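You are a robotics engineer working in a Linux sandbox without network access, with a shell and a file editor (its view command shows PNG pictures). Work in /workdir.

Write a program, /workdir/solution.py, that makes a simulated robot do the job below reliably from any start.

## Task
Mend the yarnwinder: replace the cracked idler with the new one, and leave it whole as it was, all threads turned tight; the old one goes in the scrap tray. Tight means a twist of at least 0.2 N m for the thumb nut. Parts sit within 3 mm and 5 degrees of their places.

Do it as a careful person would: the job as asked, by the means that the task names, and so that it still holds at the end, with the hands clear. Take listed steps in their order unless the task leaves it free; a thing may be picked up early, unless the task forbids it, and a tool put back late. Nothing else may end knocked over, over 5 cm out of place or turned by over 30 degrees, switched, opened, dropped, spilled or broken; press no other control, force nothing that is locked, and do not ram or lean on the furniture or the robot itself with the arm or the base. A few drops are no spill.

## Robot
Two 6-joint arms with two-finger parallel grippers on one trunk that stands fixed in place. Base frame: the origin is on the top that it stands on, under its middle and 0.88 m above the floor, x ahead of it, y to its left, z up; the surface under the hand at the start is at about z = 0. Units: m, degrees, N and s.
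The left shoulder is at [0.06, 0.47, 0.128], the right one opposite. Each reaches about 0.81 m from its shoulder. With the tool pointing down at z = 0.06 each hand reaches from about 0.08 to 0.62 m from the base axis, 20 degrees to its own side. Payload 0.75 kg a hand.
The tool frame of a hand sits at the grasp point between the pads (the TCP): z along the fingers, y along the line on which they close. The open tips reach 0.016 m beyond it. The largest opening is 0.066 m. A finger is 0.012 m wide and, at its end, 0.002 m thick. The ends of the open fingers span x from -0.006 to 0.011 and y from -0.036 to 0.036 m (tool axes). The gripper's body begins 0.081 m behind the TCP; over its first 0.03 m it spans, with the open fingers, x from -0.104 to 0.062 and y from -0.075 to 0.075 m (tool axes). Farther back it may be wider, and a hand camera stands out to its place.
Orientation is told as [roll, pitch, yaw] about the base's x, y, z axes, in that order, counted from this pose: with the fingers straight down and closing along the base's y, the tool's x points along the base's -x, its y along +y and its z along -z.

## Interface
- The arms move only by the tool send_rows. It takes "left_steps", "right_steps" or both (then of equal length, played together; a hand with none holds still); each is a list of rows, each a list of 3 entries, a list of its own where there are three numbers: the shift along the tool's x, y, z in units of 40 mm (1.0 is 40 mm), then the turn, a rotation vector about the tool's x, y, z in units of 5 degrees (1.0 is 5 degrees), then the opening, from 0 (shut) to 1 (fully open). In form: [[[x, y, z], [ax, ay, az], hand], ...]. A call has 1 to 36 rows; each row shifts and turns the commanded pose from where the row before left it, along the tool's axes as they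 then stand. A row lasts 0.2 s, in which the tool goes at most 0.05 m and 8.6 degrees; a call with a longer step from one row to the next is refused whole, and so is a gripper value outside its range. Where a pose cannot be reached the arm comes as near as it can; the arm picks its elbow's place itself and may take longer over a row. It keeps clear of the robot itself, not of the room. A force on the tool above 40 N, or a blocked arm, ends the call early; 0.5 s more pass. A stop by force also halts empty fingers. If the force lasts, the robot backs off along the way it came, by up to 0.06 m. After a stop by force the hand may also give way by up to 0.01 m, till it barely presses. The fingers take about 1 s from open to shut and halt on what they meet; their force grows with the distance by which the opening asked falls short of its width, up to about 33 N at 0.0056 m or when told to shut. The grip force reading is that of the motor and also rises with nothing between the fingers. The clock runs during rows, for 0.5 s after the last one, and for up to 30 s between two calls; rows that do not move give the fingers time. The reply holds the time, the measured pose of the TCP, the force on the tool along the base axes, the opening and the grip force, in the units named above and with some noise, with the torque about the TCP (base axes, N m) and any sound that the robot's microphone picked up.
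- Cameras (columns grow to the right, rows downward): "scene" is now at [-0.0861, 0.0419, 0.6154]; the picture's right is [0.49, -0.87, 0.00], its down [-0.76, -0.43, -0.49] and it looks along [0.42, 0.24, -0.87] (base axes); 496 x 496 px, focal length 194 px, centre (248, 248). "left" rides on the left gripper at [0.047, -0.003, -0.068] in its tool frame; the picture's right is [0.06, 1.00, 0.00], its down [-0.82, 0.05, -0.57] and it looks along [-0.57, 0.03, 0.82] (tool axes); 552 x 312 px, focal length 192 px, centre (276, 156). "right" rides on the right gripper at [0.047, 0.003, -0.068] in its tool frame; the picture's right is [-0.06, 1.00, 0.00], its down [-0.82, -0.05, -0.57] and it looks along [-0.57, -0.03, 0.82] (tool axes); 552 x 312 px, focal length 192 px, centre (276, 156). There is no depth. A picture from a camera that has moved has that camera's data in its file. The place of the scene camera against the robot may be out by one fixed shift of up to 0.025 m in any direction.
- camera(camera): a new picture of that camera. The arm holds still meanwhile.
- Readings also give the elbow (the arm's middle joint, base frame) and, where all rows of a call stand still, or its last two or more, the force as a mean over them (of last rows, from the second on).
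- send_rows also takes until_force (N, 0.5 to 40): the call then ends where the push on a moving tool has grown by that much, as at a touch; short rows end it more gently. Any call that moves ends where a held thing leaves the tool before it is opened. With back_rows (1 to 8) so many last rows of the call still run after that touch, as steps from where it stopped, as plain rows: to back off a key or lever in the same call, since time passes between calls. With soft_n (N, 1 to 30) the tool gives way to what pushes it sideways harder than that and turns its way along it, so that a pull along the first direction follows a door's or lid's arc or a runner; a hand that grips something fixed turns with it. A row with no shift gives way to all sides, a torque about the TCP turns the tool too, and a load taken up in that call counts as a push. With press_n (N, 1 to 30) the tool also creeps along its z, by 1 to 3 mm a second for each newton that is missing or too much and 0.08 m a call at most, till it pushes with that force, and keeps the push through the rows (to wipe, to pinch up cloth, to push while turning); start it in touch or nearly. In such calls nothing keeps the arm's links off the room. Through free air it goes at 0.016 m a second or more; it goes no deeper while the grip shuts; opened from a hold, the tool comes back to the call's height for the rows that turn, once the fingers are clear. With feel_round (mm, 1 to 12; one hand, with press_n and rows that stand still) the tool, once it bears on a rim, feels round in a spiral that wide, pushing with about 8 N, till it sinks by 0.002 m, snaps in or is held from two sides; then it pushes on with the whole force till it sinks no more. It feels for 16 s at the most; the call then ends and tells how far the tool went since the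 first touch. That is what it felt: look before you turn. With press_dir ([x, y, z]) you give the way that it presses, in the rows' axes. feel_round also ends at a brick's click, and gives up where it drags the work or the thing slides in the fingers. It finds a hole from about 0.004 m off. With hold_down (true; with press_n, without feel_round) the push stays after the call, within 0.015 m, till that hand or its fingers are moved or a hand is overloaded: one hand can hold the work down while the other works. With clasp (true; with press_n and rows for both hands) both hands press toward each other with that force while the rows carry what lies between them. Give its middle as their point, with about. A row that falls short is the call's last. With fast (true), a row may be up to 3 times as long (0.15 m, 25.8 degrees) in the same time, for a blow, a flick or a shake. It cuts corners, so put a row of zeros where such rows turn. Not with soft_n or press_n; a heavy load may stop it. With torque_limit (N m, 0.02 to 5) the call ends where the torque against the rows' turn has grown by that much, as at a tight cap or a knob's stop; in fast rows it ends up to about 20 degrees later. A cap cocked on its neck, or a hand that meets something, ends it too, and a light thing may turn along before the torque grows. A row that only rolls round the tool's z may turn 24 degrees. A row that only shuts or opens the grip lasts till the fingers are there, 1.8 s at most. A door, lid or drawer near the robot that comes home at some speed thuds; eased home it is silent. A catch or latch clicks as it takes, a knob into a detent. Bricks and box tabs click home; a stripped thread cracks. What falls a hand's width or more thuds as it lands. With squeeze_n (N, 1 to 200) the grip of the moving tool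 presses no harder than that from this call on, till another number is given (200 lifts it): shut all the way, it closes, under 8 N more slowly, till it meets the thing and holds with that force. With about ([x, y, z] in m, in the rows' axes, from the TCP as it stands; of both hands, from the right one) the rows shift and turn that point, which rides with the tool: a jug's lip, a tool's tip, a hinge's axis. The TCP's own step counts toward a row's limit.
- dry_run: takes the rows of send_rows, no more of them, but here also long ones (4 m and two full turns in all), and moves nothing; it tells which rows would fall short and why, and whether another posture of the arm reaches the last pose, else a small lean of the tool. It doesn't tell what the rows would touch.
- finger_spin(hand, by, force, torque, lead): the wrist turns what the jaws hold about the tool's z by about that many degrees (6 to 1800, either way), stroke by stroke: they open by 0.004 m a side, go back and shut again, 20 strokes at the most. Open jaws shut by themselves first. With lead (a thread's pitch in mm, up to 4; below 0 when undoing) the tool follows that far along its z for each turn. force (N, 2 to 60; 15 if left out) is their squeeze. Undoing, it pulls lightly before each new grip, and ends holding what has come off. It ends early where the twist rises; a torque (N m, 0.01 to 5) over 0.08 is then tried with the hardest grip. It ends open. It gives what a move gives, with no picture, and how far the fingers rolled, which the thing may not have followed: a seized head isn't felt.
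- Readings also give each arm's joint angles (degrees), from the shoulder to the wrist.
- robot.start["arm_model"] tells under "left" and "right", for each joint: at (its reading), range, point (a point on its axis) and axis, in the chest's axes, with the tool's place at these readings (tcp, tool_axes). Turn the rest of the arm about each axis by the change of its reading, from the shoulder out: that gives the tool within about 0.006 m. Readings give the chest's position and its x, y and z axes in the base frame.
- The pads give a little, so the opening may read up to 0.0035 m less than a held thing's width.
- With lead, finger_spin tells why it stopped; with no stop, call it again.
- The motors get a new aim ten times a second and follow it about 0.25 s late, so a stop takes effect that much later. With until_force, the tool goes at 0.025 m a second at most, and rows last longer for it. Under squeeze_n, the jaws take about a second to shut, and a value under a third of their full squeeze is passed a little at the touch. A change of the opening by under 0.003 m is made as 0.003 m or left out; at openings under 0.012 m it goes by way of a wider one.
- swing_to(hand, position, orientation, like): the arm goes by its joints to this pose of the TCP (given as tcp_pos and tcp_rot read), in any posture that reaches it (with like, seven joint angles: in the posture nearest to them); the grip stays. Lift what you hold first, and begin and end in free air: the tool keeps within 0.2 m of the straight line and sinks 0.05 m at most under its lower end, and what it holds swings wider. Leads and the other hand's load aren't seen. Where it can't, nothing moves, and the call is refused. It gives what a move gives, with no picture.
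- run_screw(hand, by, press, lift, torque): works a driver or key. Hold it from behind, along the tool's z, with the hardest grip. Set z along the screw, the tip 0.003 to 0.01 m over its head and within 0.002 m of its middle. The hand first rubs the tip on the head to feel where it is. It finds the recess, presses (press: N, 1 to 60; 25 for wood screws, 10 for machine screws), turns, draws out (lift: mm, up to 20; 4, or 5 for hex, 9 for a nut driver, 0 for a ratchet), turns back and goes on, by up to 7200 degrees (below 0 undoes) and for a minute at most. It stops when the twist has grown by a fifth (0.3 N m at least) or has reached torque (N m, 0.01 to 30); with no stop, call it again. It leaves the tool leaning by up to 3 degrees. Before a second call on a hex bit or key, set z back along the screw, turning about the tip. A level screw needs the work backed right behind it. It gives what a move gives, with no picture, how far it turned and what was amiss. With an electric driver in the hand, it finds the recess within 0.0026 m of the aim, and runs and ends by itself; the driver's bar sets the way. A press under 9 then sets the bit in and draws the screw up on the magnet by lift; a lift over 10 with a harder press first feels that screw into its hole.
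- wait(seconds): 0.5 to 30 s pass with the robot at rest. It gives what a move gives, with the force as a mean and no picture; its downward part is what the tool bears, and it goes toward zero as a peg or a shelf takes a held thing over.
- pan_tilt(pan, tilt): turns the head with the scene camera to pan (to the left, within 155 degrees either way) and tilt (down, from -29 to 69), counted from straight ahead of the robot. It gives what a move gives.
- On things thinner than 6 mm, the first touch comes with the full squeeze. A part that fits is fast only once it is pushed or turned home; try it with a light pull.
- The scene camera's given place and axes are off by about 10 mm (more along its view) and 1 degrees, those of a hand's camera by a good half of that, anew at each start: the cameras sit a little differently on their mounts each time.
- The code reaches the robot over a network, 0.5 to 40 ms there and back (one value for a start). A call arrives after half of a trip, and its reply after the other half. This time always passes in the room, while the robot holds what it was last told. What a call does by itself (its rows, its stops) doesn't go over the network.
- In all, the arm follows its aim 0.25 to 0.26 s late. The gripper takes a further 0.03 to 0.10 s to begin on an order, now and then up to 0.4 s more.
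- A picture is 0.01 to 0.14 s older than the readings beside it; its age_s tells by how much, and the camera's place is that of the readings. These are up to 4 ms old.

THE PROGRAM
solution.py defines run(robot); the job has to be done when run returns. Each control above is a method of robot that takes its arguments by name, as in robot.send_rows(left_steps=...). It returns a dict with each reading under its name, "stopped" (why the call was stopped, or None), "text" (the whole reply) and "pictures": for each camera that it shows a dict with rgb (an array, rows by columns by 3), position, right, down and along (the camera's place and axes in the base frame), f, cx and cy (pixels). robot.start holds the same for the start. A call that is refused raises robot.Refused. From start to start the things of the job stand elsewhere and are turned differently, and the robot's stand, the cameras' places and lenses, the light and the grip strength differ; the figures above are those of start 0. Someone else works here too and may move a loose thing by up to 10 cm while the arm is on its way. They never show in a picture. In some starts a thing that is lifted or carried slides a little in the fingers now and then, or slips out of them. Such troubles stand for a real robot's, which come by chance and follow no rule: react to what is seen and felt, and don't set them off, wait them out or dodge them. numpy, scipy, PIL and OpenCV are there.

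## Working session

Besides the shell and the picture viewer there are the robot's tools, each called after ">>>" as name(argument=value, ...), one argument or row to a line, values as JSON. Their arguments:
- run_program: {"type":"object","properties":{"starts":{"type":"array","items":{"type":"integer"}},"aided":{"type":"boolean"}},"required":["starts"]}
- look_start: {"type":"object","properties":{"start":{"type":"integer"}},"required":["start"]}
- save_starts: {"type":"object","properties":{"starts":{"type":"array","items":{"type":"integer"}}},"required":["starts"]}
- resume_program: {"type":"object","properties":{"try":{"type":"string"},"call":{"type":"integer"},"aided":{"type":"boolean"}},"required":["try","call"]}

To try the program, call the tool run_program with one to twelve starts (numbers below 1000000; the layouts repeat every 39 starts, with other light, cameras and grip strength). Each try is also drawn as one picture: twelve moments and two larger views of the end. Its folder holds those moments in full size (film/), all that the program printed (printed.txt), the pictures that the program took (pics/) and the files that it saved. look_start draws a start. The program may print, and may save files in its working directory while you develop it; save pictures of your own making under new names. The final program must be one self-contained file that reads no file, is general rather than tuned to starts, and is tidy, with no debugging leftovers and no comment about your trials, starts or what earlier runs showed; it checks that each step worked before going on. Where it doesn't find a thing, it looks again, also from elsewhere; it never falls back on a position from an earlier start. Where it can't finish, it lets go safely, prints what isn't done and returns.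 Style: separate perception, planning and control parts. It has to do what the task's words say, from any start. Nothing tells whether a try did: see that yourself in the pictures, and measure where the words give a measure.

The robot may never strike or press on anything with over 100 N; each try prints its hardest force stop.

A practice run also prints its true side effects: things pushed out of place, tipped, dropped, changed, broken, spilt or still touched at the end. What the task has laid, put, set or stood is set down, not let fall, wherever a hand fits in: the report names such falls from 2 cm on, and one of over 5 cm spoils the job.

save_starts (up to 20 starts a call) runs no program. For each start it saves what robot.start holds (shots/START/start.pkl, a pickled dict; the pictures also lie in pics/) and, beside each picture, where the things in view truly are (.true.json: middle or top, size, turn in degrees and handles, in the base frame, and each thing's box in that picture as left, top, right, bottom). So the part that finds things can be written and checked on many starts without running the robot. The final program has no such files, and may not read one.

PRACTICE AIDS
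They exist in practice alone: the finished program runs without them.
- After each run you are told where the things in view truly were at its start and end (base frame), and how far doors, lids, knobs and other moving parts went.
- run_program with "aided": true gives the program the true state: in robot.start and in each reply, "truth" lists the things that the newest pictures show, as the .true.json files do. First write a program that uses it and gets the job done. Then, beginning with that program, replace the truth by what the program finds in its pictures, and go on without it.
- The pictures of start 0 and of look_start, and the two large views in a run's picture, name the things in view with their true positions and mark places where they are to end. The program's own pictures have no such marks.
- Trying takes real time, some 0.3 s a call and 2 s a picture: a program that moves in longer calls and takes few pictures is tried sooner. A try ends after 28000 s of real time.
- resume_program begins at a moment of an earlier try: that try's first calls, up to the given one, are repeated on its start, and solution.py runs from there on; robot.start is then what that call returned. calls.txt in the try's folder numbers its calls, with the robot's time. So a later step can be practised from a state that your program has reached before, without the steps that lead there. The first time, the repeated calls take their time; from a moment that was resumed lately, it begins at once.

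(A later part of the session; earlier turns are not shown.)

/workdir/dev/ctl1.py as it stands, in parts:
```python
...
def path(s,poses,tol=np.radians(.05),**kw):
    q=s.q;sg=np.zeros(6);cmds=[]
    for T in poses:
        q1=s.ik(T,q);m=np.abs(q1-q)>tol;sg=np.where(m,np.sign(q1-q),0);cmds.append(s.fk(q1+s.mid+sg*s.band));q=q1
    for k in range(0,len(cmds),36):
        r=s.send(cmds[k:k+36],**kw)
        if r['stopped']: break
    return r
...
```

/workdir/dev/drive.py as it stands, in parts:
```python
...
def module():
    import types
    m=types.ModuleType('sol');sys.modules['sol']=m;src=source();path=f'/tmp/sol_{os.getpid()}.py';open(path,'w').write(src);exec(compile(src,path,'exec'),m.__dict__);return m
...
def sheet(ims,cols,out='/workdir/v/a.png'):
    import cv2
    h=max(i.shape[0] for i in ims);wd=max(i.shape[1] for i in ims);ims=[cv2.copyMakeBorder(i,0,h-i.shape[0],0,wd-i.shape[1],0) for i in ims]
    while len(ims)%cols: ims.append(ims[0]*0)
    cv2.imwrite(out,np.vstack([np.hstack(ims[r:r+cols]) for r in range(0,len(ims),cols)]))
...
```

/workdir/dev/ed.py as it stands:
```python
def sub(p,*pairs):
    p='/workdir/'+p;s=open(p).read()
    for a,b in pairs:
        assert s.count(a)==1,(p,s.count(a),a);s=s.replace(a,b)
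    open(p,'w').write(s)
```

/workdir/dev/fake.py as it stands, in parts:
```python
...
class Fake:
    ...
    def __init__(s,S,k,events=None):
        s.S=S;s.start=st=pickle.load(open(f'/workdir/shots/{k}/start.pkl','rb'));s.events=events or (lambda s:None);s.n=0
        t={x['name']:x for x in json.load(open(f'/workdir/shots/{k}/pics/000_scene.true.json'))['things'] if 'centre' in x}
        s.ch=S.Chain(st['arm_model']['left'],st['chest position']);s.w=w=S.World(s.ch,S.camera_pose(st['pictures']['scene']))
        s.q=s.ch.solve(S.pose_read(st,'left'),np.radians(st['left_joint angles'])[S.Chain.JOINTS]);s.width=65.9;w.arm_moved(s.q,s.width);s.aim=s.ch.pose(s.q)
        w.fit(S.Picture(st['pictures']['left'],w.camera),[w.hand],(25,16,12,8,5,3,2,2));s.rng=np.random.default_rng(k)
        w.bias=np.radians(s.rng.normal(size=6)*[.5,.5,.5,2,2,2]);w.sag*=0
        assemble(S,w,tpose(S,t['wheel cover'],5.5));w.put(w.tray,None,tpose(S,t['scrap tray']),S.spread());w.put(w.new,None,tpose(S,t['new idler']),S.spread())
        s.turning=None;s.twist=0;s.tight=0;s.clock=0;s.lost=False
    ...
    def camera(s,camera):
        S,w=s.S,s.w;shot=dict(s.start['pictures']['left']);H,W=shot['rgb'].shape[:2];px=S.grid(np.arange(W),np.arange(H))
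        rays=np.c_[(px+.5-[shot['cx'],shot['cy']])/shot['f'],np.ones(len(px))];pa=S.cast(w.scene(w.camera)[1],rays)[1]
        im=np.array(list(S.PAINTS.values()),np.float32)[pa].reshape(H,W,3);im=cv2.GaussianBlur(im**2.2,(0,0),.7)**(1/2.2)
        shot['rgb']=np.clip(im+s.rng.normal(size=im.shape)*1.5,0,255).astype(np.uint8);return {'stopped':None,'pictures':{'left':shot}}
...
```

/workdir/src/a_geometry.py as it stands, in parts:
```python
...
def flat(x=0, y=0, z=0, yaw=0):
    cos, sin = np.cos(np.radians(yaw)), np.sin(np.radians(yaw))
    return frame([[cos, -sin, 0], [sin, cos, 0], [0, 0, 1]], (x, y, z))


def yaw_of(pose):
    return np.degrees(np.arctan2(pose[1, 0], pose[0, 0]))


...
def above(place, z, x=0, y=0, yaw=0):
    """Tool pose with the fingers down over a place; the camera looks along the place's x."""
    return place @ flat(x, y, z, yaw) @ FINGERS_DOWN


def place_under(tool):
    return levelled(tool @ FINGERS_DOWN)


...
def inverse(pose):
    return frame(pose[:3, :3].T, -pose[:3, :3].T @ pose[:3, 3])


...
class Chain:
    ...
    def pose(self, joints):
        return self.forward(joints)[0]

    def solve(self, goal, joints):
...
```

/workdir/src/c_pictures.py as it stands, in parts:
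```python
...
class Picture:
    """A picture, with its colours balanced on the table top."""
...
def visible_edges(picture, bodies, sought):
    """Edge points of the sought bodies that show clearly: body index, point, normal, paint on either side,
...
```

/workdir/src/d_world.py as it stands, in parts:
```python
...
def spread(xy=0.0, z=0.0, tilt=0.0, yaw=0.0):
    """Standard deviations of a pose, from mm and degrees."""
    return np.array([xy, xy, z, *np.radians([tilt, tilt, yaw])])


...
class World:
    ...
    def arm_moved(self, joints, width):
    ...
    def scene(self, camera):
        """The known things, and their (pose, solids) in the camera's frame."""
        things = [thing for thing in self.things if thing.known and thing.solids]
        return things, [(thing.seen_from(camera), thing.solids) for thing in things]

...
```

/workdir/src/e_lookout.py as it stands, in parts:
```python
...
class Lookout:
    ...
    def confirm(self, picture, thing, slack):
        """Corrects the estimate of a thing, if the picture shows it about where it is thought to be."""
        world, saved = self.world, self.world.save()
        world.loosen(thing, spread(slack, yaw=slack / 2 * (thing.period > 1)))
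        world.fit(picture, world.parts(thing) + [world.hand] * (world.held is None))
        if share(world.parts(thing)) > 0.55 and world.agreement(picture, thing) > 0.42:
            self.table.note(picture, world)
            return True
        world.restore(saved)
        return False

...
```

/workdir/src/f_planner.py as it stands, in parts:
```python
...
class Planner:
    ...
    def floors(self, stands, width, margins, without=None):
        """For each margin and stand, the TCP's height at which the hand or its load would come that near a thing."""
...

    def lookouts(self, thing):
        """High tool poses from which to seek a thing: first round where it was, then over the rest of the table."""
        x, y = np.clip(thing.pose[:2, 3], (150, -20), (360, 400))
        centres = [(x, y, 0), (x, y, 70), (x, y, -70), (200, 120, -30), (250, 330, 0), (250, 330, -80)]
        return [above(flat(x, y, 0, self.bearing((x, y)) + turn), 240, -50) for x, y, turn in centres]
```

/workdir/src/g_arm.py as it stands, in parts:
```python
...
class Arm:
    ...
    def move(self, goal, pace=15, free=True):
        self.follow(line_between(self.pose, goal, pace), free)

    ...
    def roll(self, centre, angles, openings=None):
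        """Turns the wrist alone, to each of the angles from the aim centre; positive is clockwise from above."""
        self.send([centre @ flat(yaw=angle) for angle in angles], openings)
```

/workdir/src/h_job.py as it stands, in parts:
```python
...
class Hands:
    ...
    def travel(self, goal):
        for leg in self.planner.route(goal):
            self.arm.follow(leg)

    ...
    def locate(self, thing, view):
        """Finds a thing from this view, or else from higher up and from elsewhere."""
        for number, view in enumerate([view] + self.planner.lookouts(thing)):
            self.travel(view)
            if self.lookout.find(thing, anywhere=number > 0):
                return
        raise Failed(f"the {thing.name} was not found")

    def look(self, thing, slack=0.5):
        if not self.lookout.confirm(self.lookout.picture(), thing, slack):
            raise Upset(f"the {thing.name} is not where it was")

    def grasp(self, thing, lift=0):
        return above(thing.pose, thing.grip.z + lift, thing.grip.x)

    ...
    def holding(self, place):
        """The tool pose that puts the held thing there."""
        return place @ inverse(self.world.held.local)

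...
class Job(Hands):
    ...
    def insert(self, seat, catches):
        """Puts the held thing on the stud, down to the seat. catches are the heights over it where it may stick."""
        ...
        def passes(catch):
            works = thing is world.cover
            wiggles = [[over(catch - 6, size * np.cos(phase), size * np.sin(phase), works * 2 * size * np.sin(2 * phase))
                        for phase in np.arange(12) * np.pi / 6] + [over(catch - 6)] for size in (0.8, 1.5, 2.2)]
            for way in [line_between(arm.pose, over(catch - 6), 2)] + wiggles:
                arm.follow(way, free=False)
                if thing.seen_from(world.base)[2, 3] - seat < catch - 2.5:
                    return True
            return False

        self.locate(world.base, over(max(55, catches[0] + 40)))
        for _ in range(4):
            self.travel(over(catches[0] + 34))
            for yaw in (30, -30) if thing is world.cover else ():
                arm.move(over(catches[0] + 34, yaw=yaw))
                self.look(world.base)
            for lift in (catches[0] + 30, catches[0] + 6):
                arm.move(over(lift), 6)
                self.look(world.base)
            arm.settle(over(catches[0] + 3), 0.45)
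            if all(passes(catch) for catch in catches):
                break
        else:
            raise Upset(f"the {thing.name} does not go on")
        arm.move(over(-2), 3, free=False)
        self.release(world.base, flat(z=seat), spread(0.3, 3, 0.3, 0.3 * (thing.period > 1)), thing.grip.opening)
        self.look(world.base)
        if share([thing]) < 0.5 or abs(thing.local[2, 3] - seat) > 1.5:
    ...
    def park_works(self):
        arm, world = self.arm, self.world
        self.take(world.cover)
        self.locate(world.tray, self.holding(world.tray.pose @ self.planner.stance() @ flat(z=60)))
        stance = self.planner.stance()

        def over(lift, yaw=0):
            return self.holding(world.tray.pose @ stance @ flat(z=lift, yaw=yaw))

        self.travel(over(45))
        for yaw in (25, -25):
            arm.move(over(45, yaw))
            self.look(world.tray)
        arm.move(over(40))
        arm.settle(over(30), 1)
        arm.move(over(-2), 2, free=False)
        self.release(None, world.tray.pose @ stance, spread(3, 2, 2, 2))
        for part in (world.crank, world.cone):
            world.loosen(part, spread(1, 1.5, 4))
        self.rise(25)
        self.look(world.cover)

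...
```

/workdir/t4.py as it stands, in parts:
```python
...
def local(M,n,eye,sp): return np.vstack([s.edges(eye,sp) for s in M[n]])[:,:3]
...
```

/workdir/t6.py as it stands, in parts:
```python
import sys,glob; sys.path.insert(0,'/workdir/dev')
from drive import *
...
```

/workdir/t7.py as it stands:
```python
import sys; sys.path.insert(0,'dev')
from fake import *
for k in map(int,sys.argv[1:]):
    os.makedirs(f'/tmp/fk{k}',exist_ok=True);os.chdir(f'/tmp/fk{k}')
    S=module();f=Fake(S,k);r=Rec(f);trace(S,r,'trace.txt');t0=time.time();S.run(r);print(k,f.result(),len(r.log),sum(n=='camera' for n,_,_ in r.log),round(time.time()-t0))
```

```bash
cd /workdir; grep -n -m1 "STEP park" /tmp/fk0/trace.txt; awk '/STEP park/{f=1} f' /tmp/fk0/trace.txt | head -40 | cut -c1-200; ls runs; ls runs/030_start0 | head -30
```

```text
40:[83] STEP park_works clock None real 25
[83] STEP park_works clock None real 25
[83]   route to [309.8 122.5 161.5 -67.4   0. ] z 57 127 161 161 rows 10 11
[86]   look base OK bas112/112 cov85/85 cra16/16 con44/44 old0/0 han167/167 ag [0.95] d [-0.1  0.   0.2  0. ] tcp [-13.9  -0.  160.8  -0.    0.1] crank -0.1
[87]   route to [309.7 122.6  86.5 -67.3   0. ] z 150 86 rows 7
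[89]   look base OK bas144/144 cov116/116 cra22/22 con43/46 old0/0 han166/166 ag [0.93] d [ 0.1 -0.  -0.1 -0. ] tcp [-14.2  -0.1  86.1   0.    0.1] crank -0.1
[90]   settle [ 0.1 -0.   0.3  0.   0.   0. ] droop [ 0.  -1.  -0.3  0.  -0.   0. ]
[92]   look base OK bas146/147 cov133/133 cra24/24 con33/35 old0/0 han160/164 ag [0.93] d [ 0.1 -0.  -0.1  0. ] tcp [-14.1  -0.   61.3  -0.    0.1] crank -0.1
[92]   settle [ 0.1 -0.   0.2  0.   0.   0. ] droop [ 0.  -1.  -0.3  0.  -0.   0. ]
[95]   push miss [ 0.  -0.   0.1] held z 10.8
[96]   load cover cov134/134 cra24/24 con31/35 [ 14.1   0.1 -61.4  -0.    0.1] w 53.0
[96]   route to [346.2 331.7 119.9 -59.9   0.1] z 84 124 94 94 rows 2 17 3
[100]   load cover cov134/134 cra24/24 con32/35 [ 14.1   0.1 -61.4   0.    0.1] w 53.0
[100]   look tray NO tra0/0 han160/164 ag [] d [0. 0. 0. 0.] tcp [  -2.9    9.1  119.9 -159.5    0.1]
[100]   look tray NO tra0/60 han160/164 ag [] d [0. 0. 0. 0.] tcp [-11.9 143.6 119.9 179.5   0.1]
[100]   look tray NO tra0/26 han160/164 ag [] d [0. 0. 0. 0.] tcp [   5.5  131.   119.9 -150.5    0.1]
[100]   look tray NO tra0/60 han160/164 ag [] d [0. 0. 0. 0.] tcp [-139.9  -49.4  119.9  -71.9    0.1]
[100]   look tray NO tra4/64 han160/164 ag [] d [0. 0. 0. 0.] tcp [125.5 -21.2 119.9 -95.9   0.1]
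[100]   route to [309.1 356.6 240.  -24.5   0. ] z 120 120 153 218 rows 10 11
[103]   load cover cov134/134 cra24/24 con31/35 [ 14.1   0.1 -61.4  -0.    0.1] w 53.0
[103]   look tray NO tra0/0 han160/164 ag [] d [0. 0. 0. 0.] tcp [  28.1   41.4  240.  -124.1    0. ]
[103]   look tray NO tra0/25 han160/164 ag [] d [0. 0. 0. 0.] tcp [ -62.6   91.1  240.  -145.1    0. ]
[103]   look tray NO tra0/25 han160/164 ag [] d [0. 0. 0. 0.] tcp [ -58.    93.8  240.  -148.1    0. ]
[103]   look tray NO tra0/23 han160/164 ag [] d [0. 0. 0. 0.] tcp [ -54.1   90.1  240.  -153.5    0. ]
[103]   look tray NO tra0/24 han160/164 ag [] d [0. 0. 0. 0.] tcp [ -55.5   91.6  240.  -150.5    0. ]
[103]   look tray NO tra0/50 han160/164 ag [] d [0. 0. 0. 0.] tcp [ -76.7  222.9  240.  -159.5    0. ]
[103]   look tray NO tra0/50 han160/164 ag [] d [0. 0. 0. 0.] tcp [ -90.   213.6  240.  -153.5    0. ]
[103]   route to [319.5 300.2 240.   45.5   0. ] z 240 240 240 240 rows 22
[105]   load cover cov134/134 cra24/24 con31/35 [ 14.1   0.1 -61.4   0.    0.1] w 53.0
[105]   look tray NO tra0/0 han160/164 ag [] d [0. 0. 0. 0.] tcp [-29.3  40.5 240.  -54.1   0. ]
[105]   look tray NO tra0/50 han160/164 ag [] d [0. 0. 0. 0.] tcp [129.7 108.4 240.  -63.1   0. ]
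[105]   look tray NO tra0/36 han160/164 ag [] d [0. 0. 0. 0.] tcp [-139.9  -46.8  240.   -63.1    0. ]
[105]   look tray NO tra0/50 han160/164 ag [] d [0. 0. 0. 0.] tcp [ 169.6  -41.4  240.  -119.5    0. ]
[105]   look tray NO tra0/37 han160/164 ag [] d [0. 0. 0. 0.] tcp [-149.3  -11.3  240.   -74.5    0. ]
[105]   look tray NO tra0/50 han160/164 ag [] d [0. 0. 0. 0.] tcp [  78.2 -323.8  240.    24.5    0. ]
[105]   look tray NO tra0/57 han160/164 ag [] d [0. 0. 0. 0.] tcp [107.9 264.9 240.  -29.5   0. ]
[105]   route to [358.5 385.7 240.  -94.5   0. ] z 240 240 240 240 240 240 240 rows 42
[108]   load cover cov134/134 cra24/24 con31/35 [ 14.1   0.1 -61.4   0.    0.1] w 53.0
[108]   look tray NO tra0/0 han160/164 ag [] d [0. 0. 0. 0.] tcp [ 48.5 -12.2 240.  165.9   0. ]
[108]   look tray NO tra0/42 han160/164 ag [] d [0. 0. 0. 0.] tcp [ -57.9 -114.2  240.   150.9    0. ]
[108]   look tray NO tra0/20 han160/164 ag [] d [0. 0. 0. 0.] tcp [ -31.8   97.2  240.  -170.1    0. ]
002_start1
004_start0
005_start0
006_start0
007_start0
008_start0
009_start0
010_start0
011_start0
012_start0
013_start0
014_start0
015_start0
016_start0
017_start0
018_start0
019_start0
020_start0
021_start0
022_start0
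023_start0
024_start0
025_start0
026_start0
027_start1
027_start14
027_start22
027_start27
027_start31
027_start36
027_start5
027_start9
028_start0
029_start0
030_start0
calls.txt
ck_remove_nut_17.pkl
ck_survey_0.pkl
film
film.png
log.pkl
pics
printed.txt
solution.py
src.py
trace.txt
```

View /workdir/start0/pics/000_scene.png

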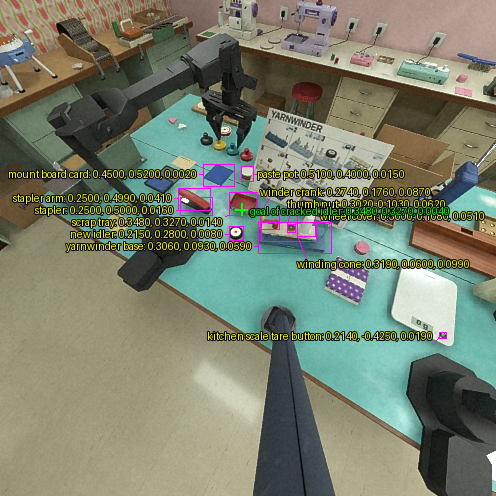

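```bash
cd /workdir; cat > t10.py <<'E'
import sys; sys.path.insert(0,'dev')
from fake import *
S=module();f=Fake(S,0);w=f.w;w.bias*=0
st=S.flat(-36,-23.5,-1.5,20.5)@S.flat(-S.DRIVE_X)
w.old.parent=None;w.old.local=S.flat(0,-400);w.nut.parent=None;w.nut.local=S.flat(0,-400)
w.put(w.cover,w.hand,S.inverse(S.above(np.eye(4),61.5,-14)),S.spread())
pic=S.Picture(f.start['pictures']['left'],w.camera)
def at(place):
    f.q=f.ch.solve(place@S.inverse(w.cover.local),f.q);w.arm_moved(f.q,53)
def cnt(t):
    things,bodies=w.scene(w.camera);return len(S.visible_edges(pic,bodies,[things.index(t)])[0])
w.tray.local=w.tray.local@S.flat(yaw=180)
ims=[]
for name,t,P in (('tray',w.tray,w.tray.pose@st),('base',w.base,w.base.pose)):
  for lift in (45,60,100):
    print(name,lift)
    for x in (-60,-30,0,30,60):
      r=[]
      for y,yaw in ((0,0),(0,25),(0,-25),(0,45),(0,-45),(30,0),(-30,0),(50,0),(-50,0),(70,0),(-70,0),(100,0),(-100,0)):
        at(P@S.flat(x,y,lift,yaw));r.append(cnt(t))
      print(x,r)
for a in ((0,0,45,0),(0,60,45,0),(0,-60,45,0),(0,0,45,40)):
    at(w.tray.pose@st@S.flat(*a));ims.append(f.camera('left')['pictures']['left']['rgb'][::-1,::-1,::-1].copy())
sheet(ims,2)
E
OMP_NUM_THREADS=1 python3 t10.py
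```

```text
tray 45
-60 [0, 3, 5, 9, 16, 4, 11, 10, 12, 15, 23, 22, 27]
-30 [0, 0, 0, 0, 2, 10, 14, 20, 25, 24, 28, 34, 38]
0 [0, 8, 0, 11, 5, 19, 24, 24, 32, 27, 34, 47, 49]
30 [0, 19, 6, 26, 21, 21, 25, 26, 24, 29, 32, 41, 45]
60 [0, 16, 12, 29, 20, 10, 17, 18, 20, 20, 26, 31, 31]
tray 60
-60 [0, 1, 4, 5, 11, 3, 7, 11, 10, 15, 22, 24, 31]
-30 [0, 0, 0, 1, 1, 7, 12, 19, 21, 24, 25, 31, 33]
0 [0, 2, 0, 7, 0, 15, 21, 22, 29, 28, 33, 44, 44]
30 [0, 14, 0, 22, 15, 18, 21, 24, 23, 29, 28, 33, 40]
60 [0, 12, 11, 26, 19, 9, 14, 14, 17, 19, 23, 25, 29]
tray 100
-60 [0, 0, 0, 2, 3, 0, 3, 8, 6, 13, 13, 20, 21]
-30 [0, 0, 0, 0, 0, 3, 5, 17, 16, 18, 21, 24, 25]
0 [0, 0, 0, 0, 0, 3, 5, 23, 22, 25, 28, 37, 36]
30 [0, 0, 0, 10, 6, 3, 5, 18, 17, 22, 19, 24, 25]
60 [0, 4, 0, 17, 16, 4, 1, 9, 13, 14, 15, 16, 22]
base 45
-60 [0, 43, 51, 39, 63, 77, 64, 113, 82, 135, 121, 188, 112]
-30 [0, 49, 56, 81, 94, 55, 60, 65, 68, 67, 82, 117, 91]
0 [0, 47, 41, 101, 84, 51, 54, 59, 55, 76, 80, 107, 82]
30 [0, 33, 31, 87, 61, 38, 48, 46, 45, 65, 62, 100, 69]
60 [0, 32, 28, 59, 51, 32, 34, 45, 36, 69, 72, 114, 84]
base 60
-60 [0, 30, 41, 34, 59, 59, 53, 72, 70, 94, 102, 99, 107]
-30 [0, 36, 45, 63, 72, 51, 52, 48, 60, 61, 75, 70, 91]
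0 [0, 33, 28, 85, 81, 45, 47, 49, 50, 67, 67, 63, 77]
30 [0, 25, 24, 75, 59, 35, 40, 40, 38, 66, 54, 63, 65]
60 [0, 23, 22, 53, 44, 30, 32, 44, 34, 74, 71, 91, 86]
base 100
-60 [0, 17, 18, 27, 32, 41, 0, 51, 46, 75, 57, 85, 83]
-30 [0, 10, 15, 34, 32, 36, 0, 38, 43, 56, 46, 71, 79]
0 [0, 8, 13, 48, 54, 30, 0, 33, 37, 50, 36, 66, 65]
30 [0, 6, 11, 53, 39, 30, 0, 31, 32, 52, 32, 67, 63]
60 [0, 7, 12, 37, 26, 27, 0, 41, 30, 77, 44, 88, 87]
```

View /workdir/v/a.png

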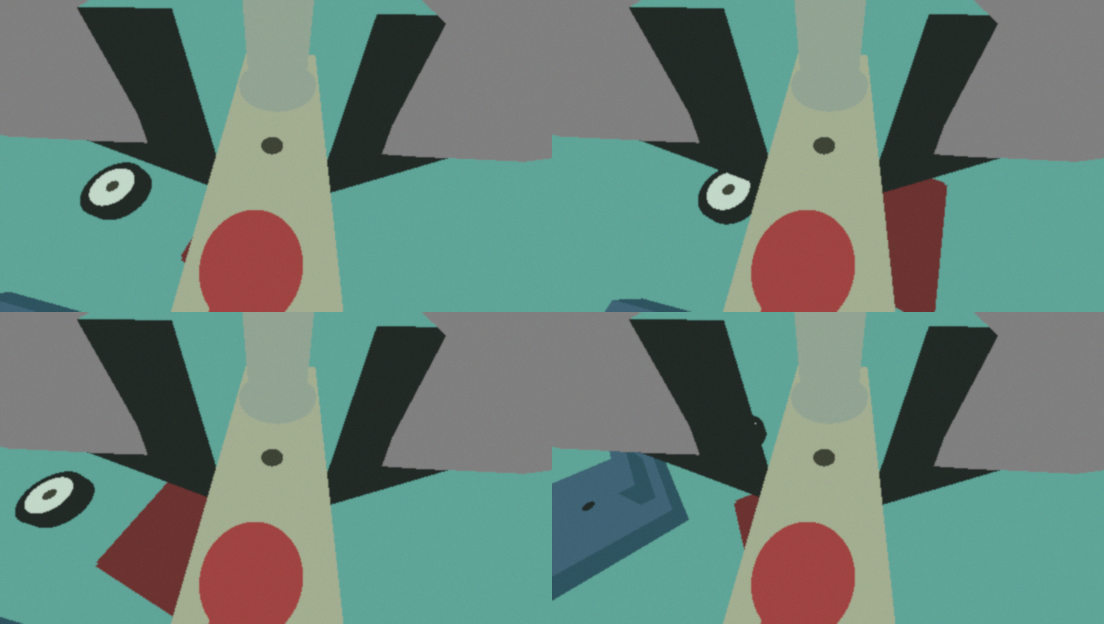

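```bash
cd /workdir; cat > /tmp/e.py <<'E'
import sys; sys.path.insert(0,'/workdir/dev')
from ed import sub
sub('src/f_planner.py',('''    def lookouts(self, thing):''','''    def view(self, tool):
        """The tool pose, raised clear of all things, and moved aside where the held works would hide the view."""
        sides = [tool @ flat(y=side * self.world.laden * (40 + tool[2, 3] / 2)) for side in (-1, 1)]
        tool = min(sides, key=lambda pose: np.linalg.norm((pose - self.world.hand.pose)[:2, 3])
                   + 5 * max(np.linalg.norm(pose[:2, 3] - self.shoulder), 500))
        stand = np.array([[*tool[:2, 3], yaw_of(place_under(tool))]])
        return flat(z=max(0, self.floors(stand, self.world.width, [15])[0, 0] + self.HEADROOM - tool[2, 3])) @ tool

    def lookouts(self, thing):'''))
sub('src/h_job.py',('''            self.travel(view)
            if self.lookout.find''','''            self.travel(self.planner.view(view))
            if self.lookout.find'''),
('''    def grasp(self, thing, lift=0):''','''    def look_past(self, thing):
        """Looks at a thing under the held works, which the wrist turns aside for that."""
        centre = self.arm.aim
        for start, end in ((0, 35), (35, -35), (-35, 0)):
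            self.arm.roll(centre, np.linspace(start, end, abs(end - start) // 5 + 1))
            if end:
                self.look(thing)

    def grasp(self, thing, lift=0):'''),
('''        self.locate(world.base, over(max(55, catches[0] + 40)))
        for _ in range(4):
            self.travel(over(catches[0] + 34))
            for yaw in (30, -30) if thing is world.cover else ():
                arm.move(over(catches[0] + 34, yaw=yaw))
                self.look(world.base)
            for lift in (catches[0] + 30, catches[0] + 6):
                arm.move(over(lift), 6)
                self.look(world.base)
''','''        self.locate(world.base, over(max(55, catches[0] + 40)))
        for _ in range(4):
            self.travel(over(catches[0] + 30))
            if not world.laden:
                self.look(world.base)
            arm.move(over(catches[0] + 8), 6)
            (self.look_past if world.laden else self.look)(world.base)
'''),
('''            works = thing is world.cover
            wiggles = [[over(catch - 6, size * np.cos(phase), size * np.sin(phase), works * 2 * size * np.sin(2 * phase))''',
'''            wiggles = [[over(catch - 6, size * np.cos(phase), size * np.sin(phase), world.laden * 2 * size * np.sin(2 * phase))'''),
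('''        self.locate(world.tray, self.holding(world.tray.pose @ self.planner.stance() @ flat(z=60)))
        stance = self.planner.stance()

        def over(lift, yaw=0):
            return self.holding(world.tray.pose @ stance @ flat(z=lift, yaw=yaw))

        self.travel(over(45))
        for yaw in (25, -25):
            arm.move(over(45, yaw))
            self.look(world.tray)
        arm.move(over(40))
''','''        self.locate(world.tray, self.holding(world.tray.pose @ self.planner.stance() @ flat(15, 0, 45)))
        stance = self.planner.stance()

        def over(lift, x=0):
            return self.holding(world.tray.pose @ stance @ flat(x, 0, lift))

        self.locate(world.tray, over(40, 15))
        self.travel(over(38))
'''))
E
python3 /tmp/e.py; export OMP_NUM_THREADS=1; (python3 t7.py 0 > /tmp/o0 2>&1 & python3 t7.py 5 > /tmp/o5 2>&1; wait); tail -20 /tmp/o0 /tmp/o5
```

```text
tail: option used in invalid context -- 2
```

```bash
cd /workdir; for k in 0 5; do tail -n 20 /tmp/o$k; done;  awk '/STEP park/{f=1} f' /tmp/fk0/trace.txt | grep -v "load \|settle\|route" | cut -c1-170 | head -90
```

```text
[314] nut tightened with 0.40 N m
[345] The yarnwinder is mended.
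0 nut:base55 cover:base0 old idler:tray4 new idler:base27 tight 0.30 crank 0.0 347 73 45
[306] nut tightened with 0.39 N m
[337] The yarnwinder is mended.
5 nut:base55 cover:base0 old idler:tray4 new idler:base27 tight 0.29 crank 0.0 339 73 45
[81] STEP park_works clock None real 24
[84]   look base OK bas112/112 cov85/85 cra16/16 con46/46 old0/0 han167/167 ag [0.95] d [ 0.1  0.   0.3 -0. ] tcp [-14.1  -0.  160.7   0.    0.1] crank -0.0
[87]   look base OK bas144/144 cov116/116 cra23/23 con45/46 old0/0 han166/166 ag [0.93] d [ 0.1 -0.  -0.1  0. ] tcp [-14.3  -0.1  86.3   0.    0.1] crank -0.0
[90]   look base OK bas146/147 cov133/133 cra24/24 con34/35 old0/0 han161/165 ag [0.93] d [-0.  -0.  -0.2 -0. ] tcp [-14.1  -0.1  61.5   0.    0. ] crank -0.0
[93]   push miss [ 0.  -0.   0.1] held z 10.9
[97]   look tray OK tra41/41 han161/165 ag [0.89] d [-1.2  0.7  1.1  0. ] tcp [ -48.2   89.5  111.1 -159.5    0.2]
[99]   look tray OK tra37/37 han161/165 ag [0.89] d [ 0.  -0.1 -0.1  0.1] tcp [ -48.1   88.3  112.2 -159.6    0.1]
[102]   push miss [ 0.  -0.  -1.5] held z -2.0
[105]   push miss [ 0. -0.  0.] held z 
[106]   look cover OK cov118/118 cra23/23 con47/47 han162/163 ag [0.98] d [ 0.7  0.1  0.4 -0. ] tcp [-14.2  -0.1  86.3   0.    0.2] crank -0.0
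[106] STEP remove_old_idler clock None real 27
[110]   look base OK bas182/182 old97/97 han167/167 ag [0.94] d [-0.4  0.  -0.1  0. ] tcp [  0.3   0.  146.6  -0.    0. ]
[113]   look base OK bas239/240 old158/158 han164/164 ag [0.96] d [ 0.1  0.  -0.2 -0. ] tcp [-0.1 -0.  71.7 -0.   0. ]
[116]   look base OK bas260/260 old186/186 han166/166 ag [0.95] d [ 0.  -0.  -0.1  0. ] tcp [-0.  -0.  46.6 -0.   0. ]
[119]   push miss [-0.3  0.1 -0.8] held z 38.8
[125]   push miss [-0.1  0.  -4. ] held z 0.0
[128]   push miss [ 0.2 -0.1  0.3] held z 
[129]   look old idler OK old169/169 han167/167 ag [0.94] d [ 0.1  0.   0.2 -0. ] tcp [-0.2 -0.  44.1 -0.   0.1]
[129] STEP fit_new_idler clock None real 29
[132]   look new idler OK new109/109 han165/165 ag [0.88] d [-0.8 -0.4  0.3  0. ] tcp [  0.8   0.4 119.   -0.    0.1]
[135]   look new idler OK new169/169 han164/164 ag [0.9] d [ 0.  -0.   0.1 -0. ] tcp [-0.1  0.1 44.3  0.   0. ]
[138]   look new idler OK new206/206 han167/167 ag [0.89] d [ 0.   0.  -0.1 -0. ] tcp [-0.1  0.1 19.5  0.   0. ]
[141]   push miss [-0.3  0.1 -0.3] held z 11.3
[145]   look base OK bas97/97 han167/167 ag [0.94] d [-0.5 -0.1 -0.3  0. ] tcp [  0.4   0.3 126.9   0.    0. ]
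[147]   look base OK bas109/109 han167/167 ag [0.92] d [ 0.2 -0.   0.   0. ] tcp [ -0.1   0.2 116.4   0.    0.1]
[149]   look base OK bas157/158 han167/167 ag [0.93] d [-0.  0. -0. -0.] tcp [ 0.   0.2 94.3  0.   0.1]
[151]   push miss [-0.  -0.  -0.1] held z 60.6
[152]   push miss [-0.  -0.  -0.1] held z 48.1
[153]   push miss [-0.  -0.  -1.9] held z 26.8
[156]   look base OK bas259/259 new185/185 han166/166 ag [0.95] d [ 0.1 -0.  -0.1  0. ] tcp [-0.1  0.1 46.6  0.   0.1]
[156] STEP refit_works clock None real 32
[159]   look cover OK cov87/88 cra16/16 con46/48 han148/149 ag [0.97] d [-0.4 -0.2  0.2 -0. ] tcp [-13.7   0.3 161.    0.    0.1] crank -0.0
[162]   look cover OK cov118/118 cra23/23 con45/47 han159/160 ag [0.98] d [ 0.1 -0.  -0.   0. ] tcp [-14.3  -0.1  86.3  -0.    0. ] crank -0.0
[165]   look cover OK cov133/133 cra23/24 con33/34 han154/160 ag [0.95] d [-0.1 -0.  -0.1  0. ] tcp [-14.1   0.   61.5   0.    0. ] crank -0.0
[168]   push miss [ 0.  -0.   0.1] held z 9.7
[173]   look base OK bas90/90 new84/84 han154/160 ag [0.9] d [-0.6  0.2 -0.3  0. ] tcp [-13.7 100.7 122.2   0.    0.1]
[178]   look base OK bas74/77 new0/0 han154/160 ag [0.87] d [ 0.4 -0.3 -0.1 -0. ] tcp [-14.5   0.3  90.  -34.8   0. ]
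[180]   look base OK bas87/88 new0/0 han154/160 ag [0.87] d [ 0. -0. -0.  0.] tcp [-14.5   0.4  90.   35.    0.1]
[183]   push miss [-0.  -0.1  0. ] held z 14.5
[184]   push miss [-0.  -0.1  0. ] held z 9.0
[185]   push miss [-0.  -0.1 -2. ] held z -0.0
[188]   look base OK bas145/146 cov132/133 cra24/24 con33/34 new0/0 han161/165 ag [0.93] d [0.2 0.1 0.4 0. ] tcp [-13.9  -0.1  61.5   0.    0.1] crank -0.0
[188] STEP set_crank clock None real 35
[191]   look base OK bas173/177 cov89/92 cra37/37 con36/42 new0/0 han167/167 ag [0.9] d [ 0.1  0.   0.1 -0. ] tcp [-110.    -0.   169.9    0.     0. ] crank -0.0
[192]   look base OK bas174/177 cov89/92 cra37/37 con38/42 new0/0 han167/167 ag [0.9] d [ 0.  0.  0. -0.] tcp [-110.    -0.1  169.9    0.     0. ] crank 0.1
[192] STEP refit_nut clock None real 36
[195]   look nut OK nut26/26 han163/163 ag [0.83] d [-0.9  0.1 -0.   0. ] tcp [  0.9  -0.1 121.   -0.    0. ]
[198]   look nut OK nut54/56 han167/167 ag [0.9] d [ 0.  -0.1  0.1 -0. ] tcp [ 0.1 -0.3 45.9 -0.   0. ]
[201]   look nut OK nut67/69 han167/167 ag [0.93] d [ 0.  -0.  -0.1  0. ] tcp [ 0.  -0.3 21.1 -0.1  0. ]
[204]   push miss [-0.5  0.1 -0.9] held z 11.9
[207]   look base OK bas68/68 cov56/56 cra9/9 con24/26 new0/0 han167/167 ag [0.88] d [ 0.  0.  0. -0.] tcp [  0.2  -0.3 168.4  -0.    0.1] crank 0.1
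[209]   look base OK bas71/71 cov65/65 cra9/9 con46/47 new0/0 han167/167 ag [0.92] d [ 0.  -0.   0.1  0. ] tcp [  0.3  -0.4 118.2  -0.1   0.1] crank 0.1
[211]   look base OK bas69/69 cov56/56 cra9/9 con47/51 new0/0 han167/167 ag [0.91] d [-0.  -0.  -0.1 -0. ] tcp [ 0.2 -0.4 96.  -0.1  0.1] crank 0.1
[213]   push miss [-0.1 -0.2 -1.8] held z 62.3
[214]   push miss [-0.1 -0.2 -2. ] held z 62.3
[217]   look base OK bas83/84 cov73/73 cra9/9 con45/47 nut67/69 new0/0 han161/162 ag [0.96] d [-0.  0. -0.  0.] tcp [ 0.1 -0.4 83.4 -0.1  0.2] nut 62.33 crank 0.1
[218]   look base OK bas83/84 cov73/73 cra9/9 con46/47 nut69/69 new0/0 han161/162 ag [0.96] d [-0. -0.  0. -0.] tcp [ 0.1 -0.4 83.4 -0.1  0.2] nut 62.32 crank 0.1
[224]   look base OK bas82/83 cov72/73 cra9/9 con47/48 nut66/67 new0/0 han161/162 ag [0.96] d [-0.  0.  0.  0.] tcp [ 0.1 -0.4 83.4  0.   0.2] nut 61.08 crank 0.1
[230]   look base OK bas84/85 cov73/73 cra9/9 con47/48 nut66/67 new0/0 han161/162 ag [0.95] d [-0. -0.  0.  0.] tcp [ 0.1 -0.4 83.4  0.1  0.2] nut 59.78 crank 0.1
[237]   look base OK bas85/85 cov75/75 cra10/10 con44/46 nut67/68 new0/0 han161/161 ag [0.91] d [ 0.  0.  0. -0.] tcp [-0.3  0.  79.9  0.1  0.1] nut 58.39 crank 0.1
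[243]   look base OK bas85/85 cov74/74 cra10/10 con43/45 nut66/67 new0/0 han162/162 ag [0.89] d [ 0. -0.  0. -0.] tcp [-0.3  0.  79.9  0.3  0.1] nut 57.08 crank 0.1
[250]   look base OK bas85/86 cov75/75 cra10/10 con43/46 nut66/67 new0/0 han163/163 ag [0.93] d [ 0. -0. -0. -0.] tcp [-0.2  0.  77.5  0.1  0.1] nut 55.86 crank 0.1
[254]   roll -10 twist 0.1 lag -0.1 w 26.5
[255]   roll 0 twist 0.1 lag -0.1 w 26.5
[256]   roll 10 twist 0.1 lag -0.1 w 26.5
[257]   roll 20 twist 0.1 lag -0.1 w 26.5
[262]   roll -10 twist 0.1 lag -0.1 w 26.5
[263]   roll 0 twist 0.1 lag -0.1 w 26.5
[264]   roll 10 twist 0.1 lag -0.1 w 26.5
[265]   roll 20 twist 0.1 lag -0.1 w 26.5
[270]   roll -10 twist 0.1 lag -0.1 w 26.5
[271]   roll 0 twist 0.1 lag -0.1 w 26.5
[272]   roll 10 twist 0.1 lag -0.1 w 26.5
[273]   roll 20 twist 0.1 lag -0.1 w 26.5
[278]   roll -10 twist 0.1 lag -0.1 w 26.5
[279]   roll 0 twist 0.1 lag -0.1 w 26.5
[280]   roll 10 twist 0.1 lag -0.1 w 26.5
[281]   roll 20 twist 0.1 lag -0.1 w 26.5
[286]   roll -10 twist 0.1 lag -0.1 w 26.5
[287]   roll 0 twist 0.1 lag -0.1 w 26.5
[288]   roll 10 twist 0.1 lag -0.1 w 26.5
[289]   roll 20 twist 0.1 lag -0.1 w 26.5
[294]   roll -10 twist 0.1 lag -0.1 w 26.5
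[295]   roll 0 twist 0.1 lag -0.1 w 26.5
[296]   roll 10 twist 0.1 lag -0.1 w 26.5
[297]   roll 20 twist 0.1 lag -0.1 w 26.5
[302]   roll -10 twist 0.1 lag -0.1 w 26.5
[303]   roll 0 twist 0.1 lag -0.1 w 26.5
[304]   roll 10 twist 0.17052710049708594 lag -0.1 w 26.5
[305]   roll 13 twist 0.2132610186177078 lag -0.1 w 26.5
```

```bash
cd /workdir; sed -i 's/world.agreement(picture, thing) > 0.42/world.agreement(picture, thing) > 0.33/' src/e_lookout.py; cat solution.py
```

```text
import sys; sys.path.insert(0,'/workdir/dev')
from drive import *
S=module()
@wrap
def run(robot):
    open('src.py','w').write(source());trace(S,robot,'trace.txt');S.run(robot)
```

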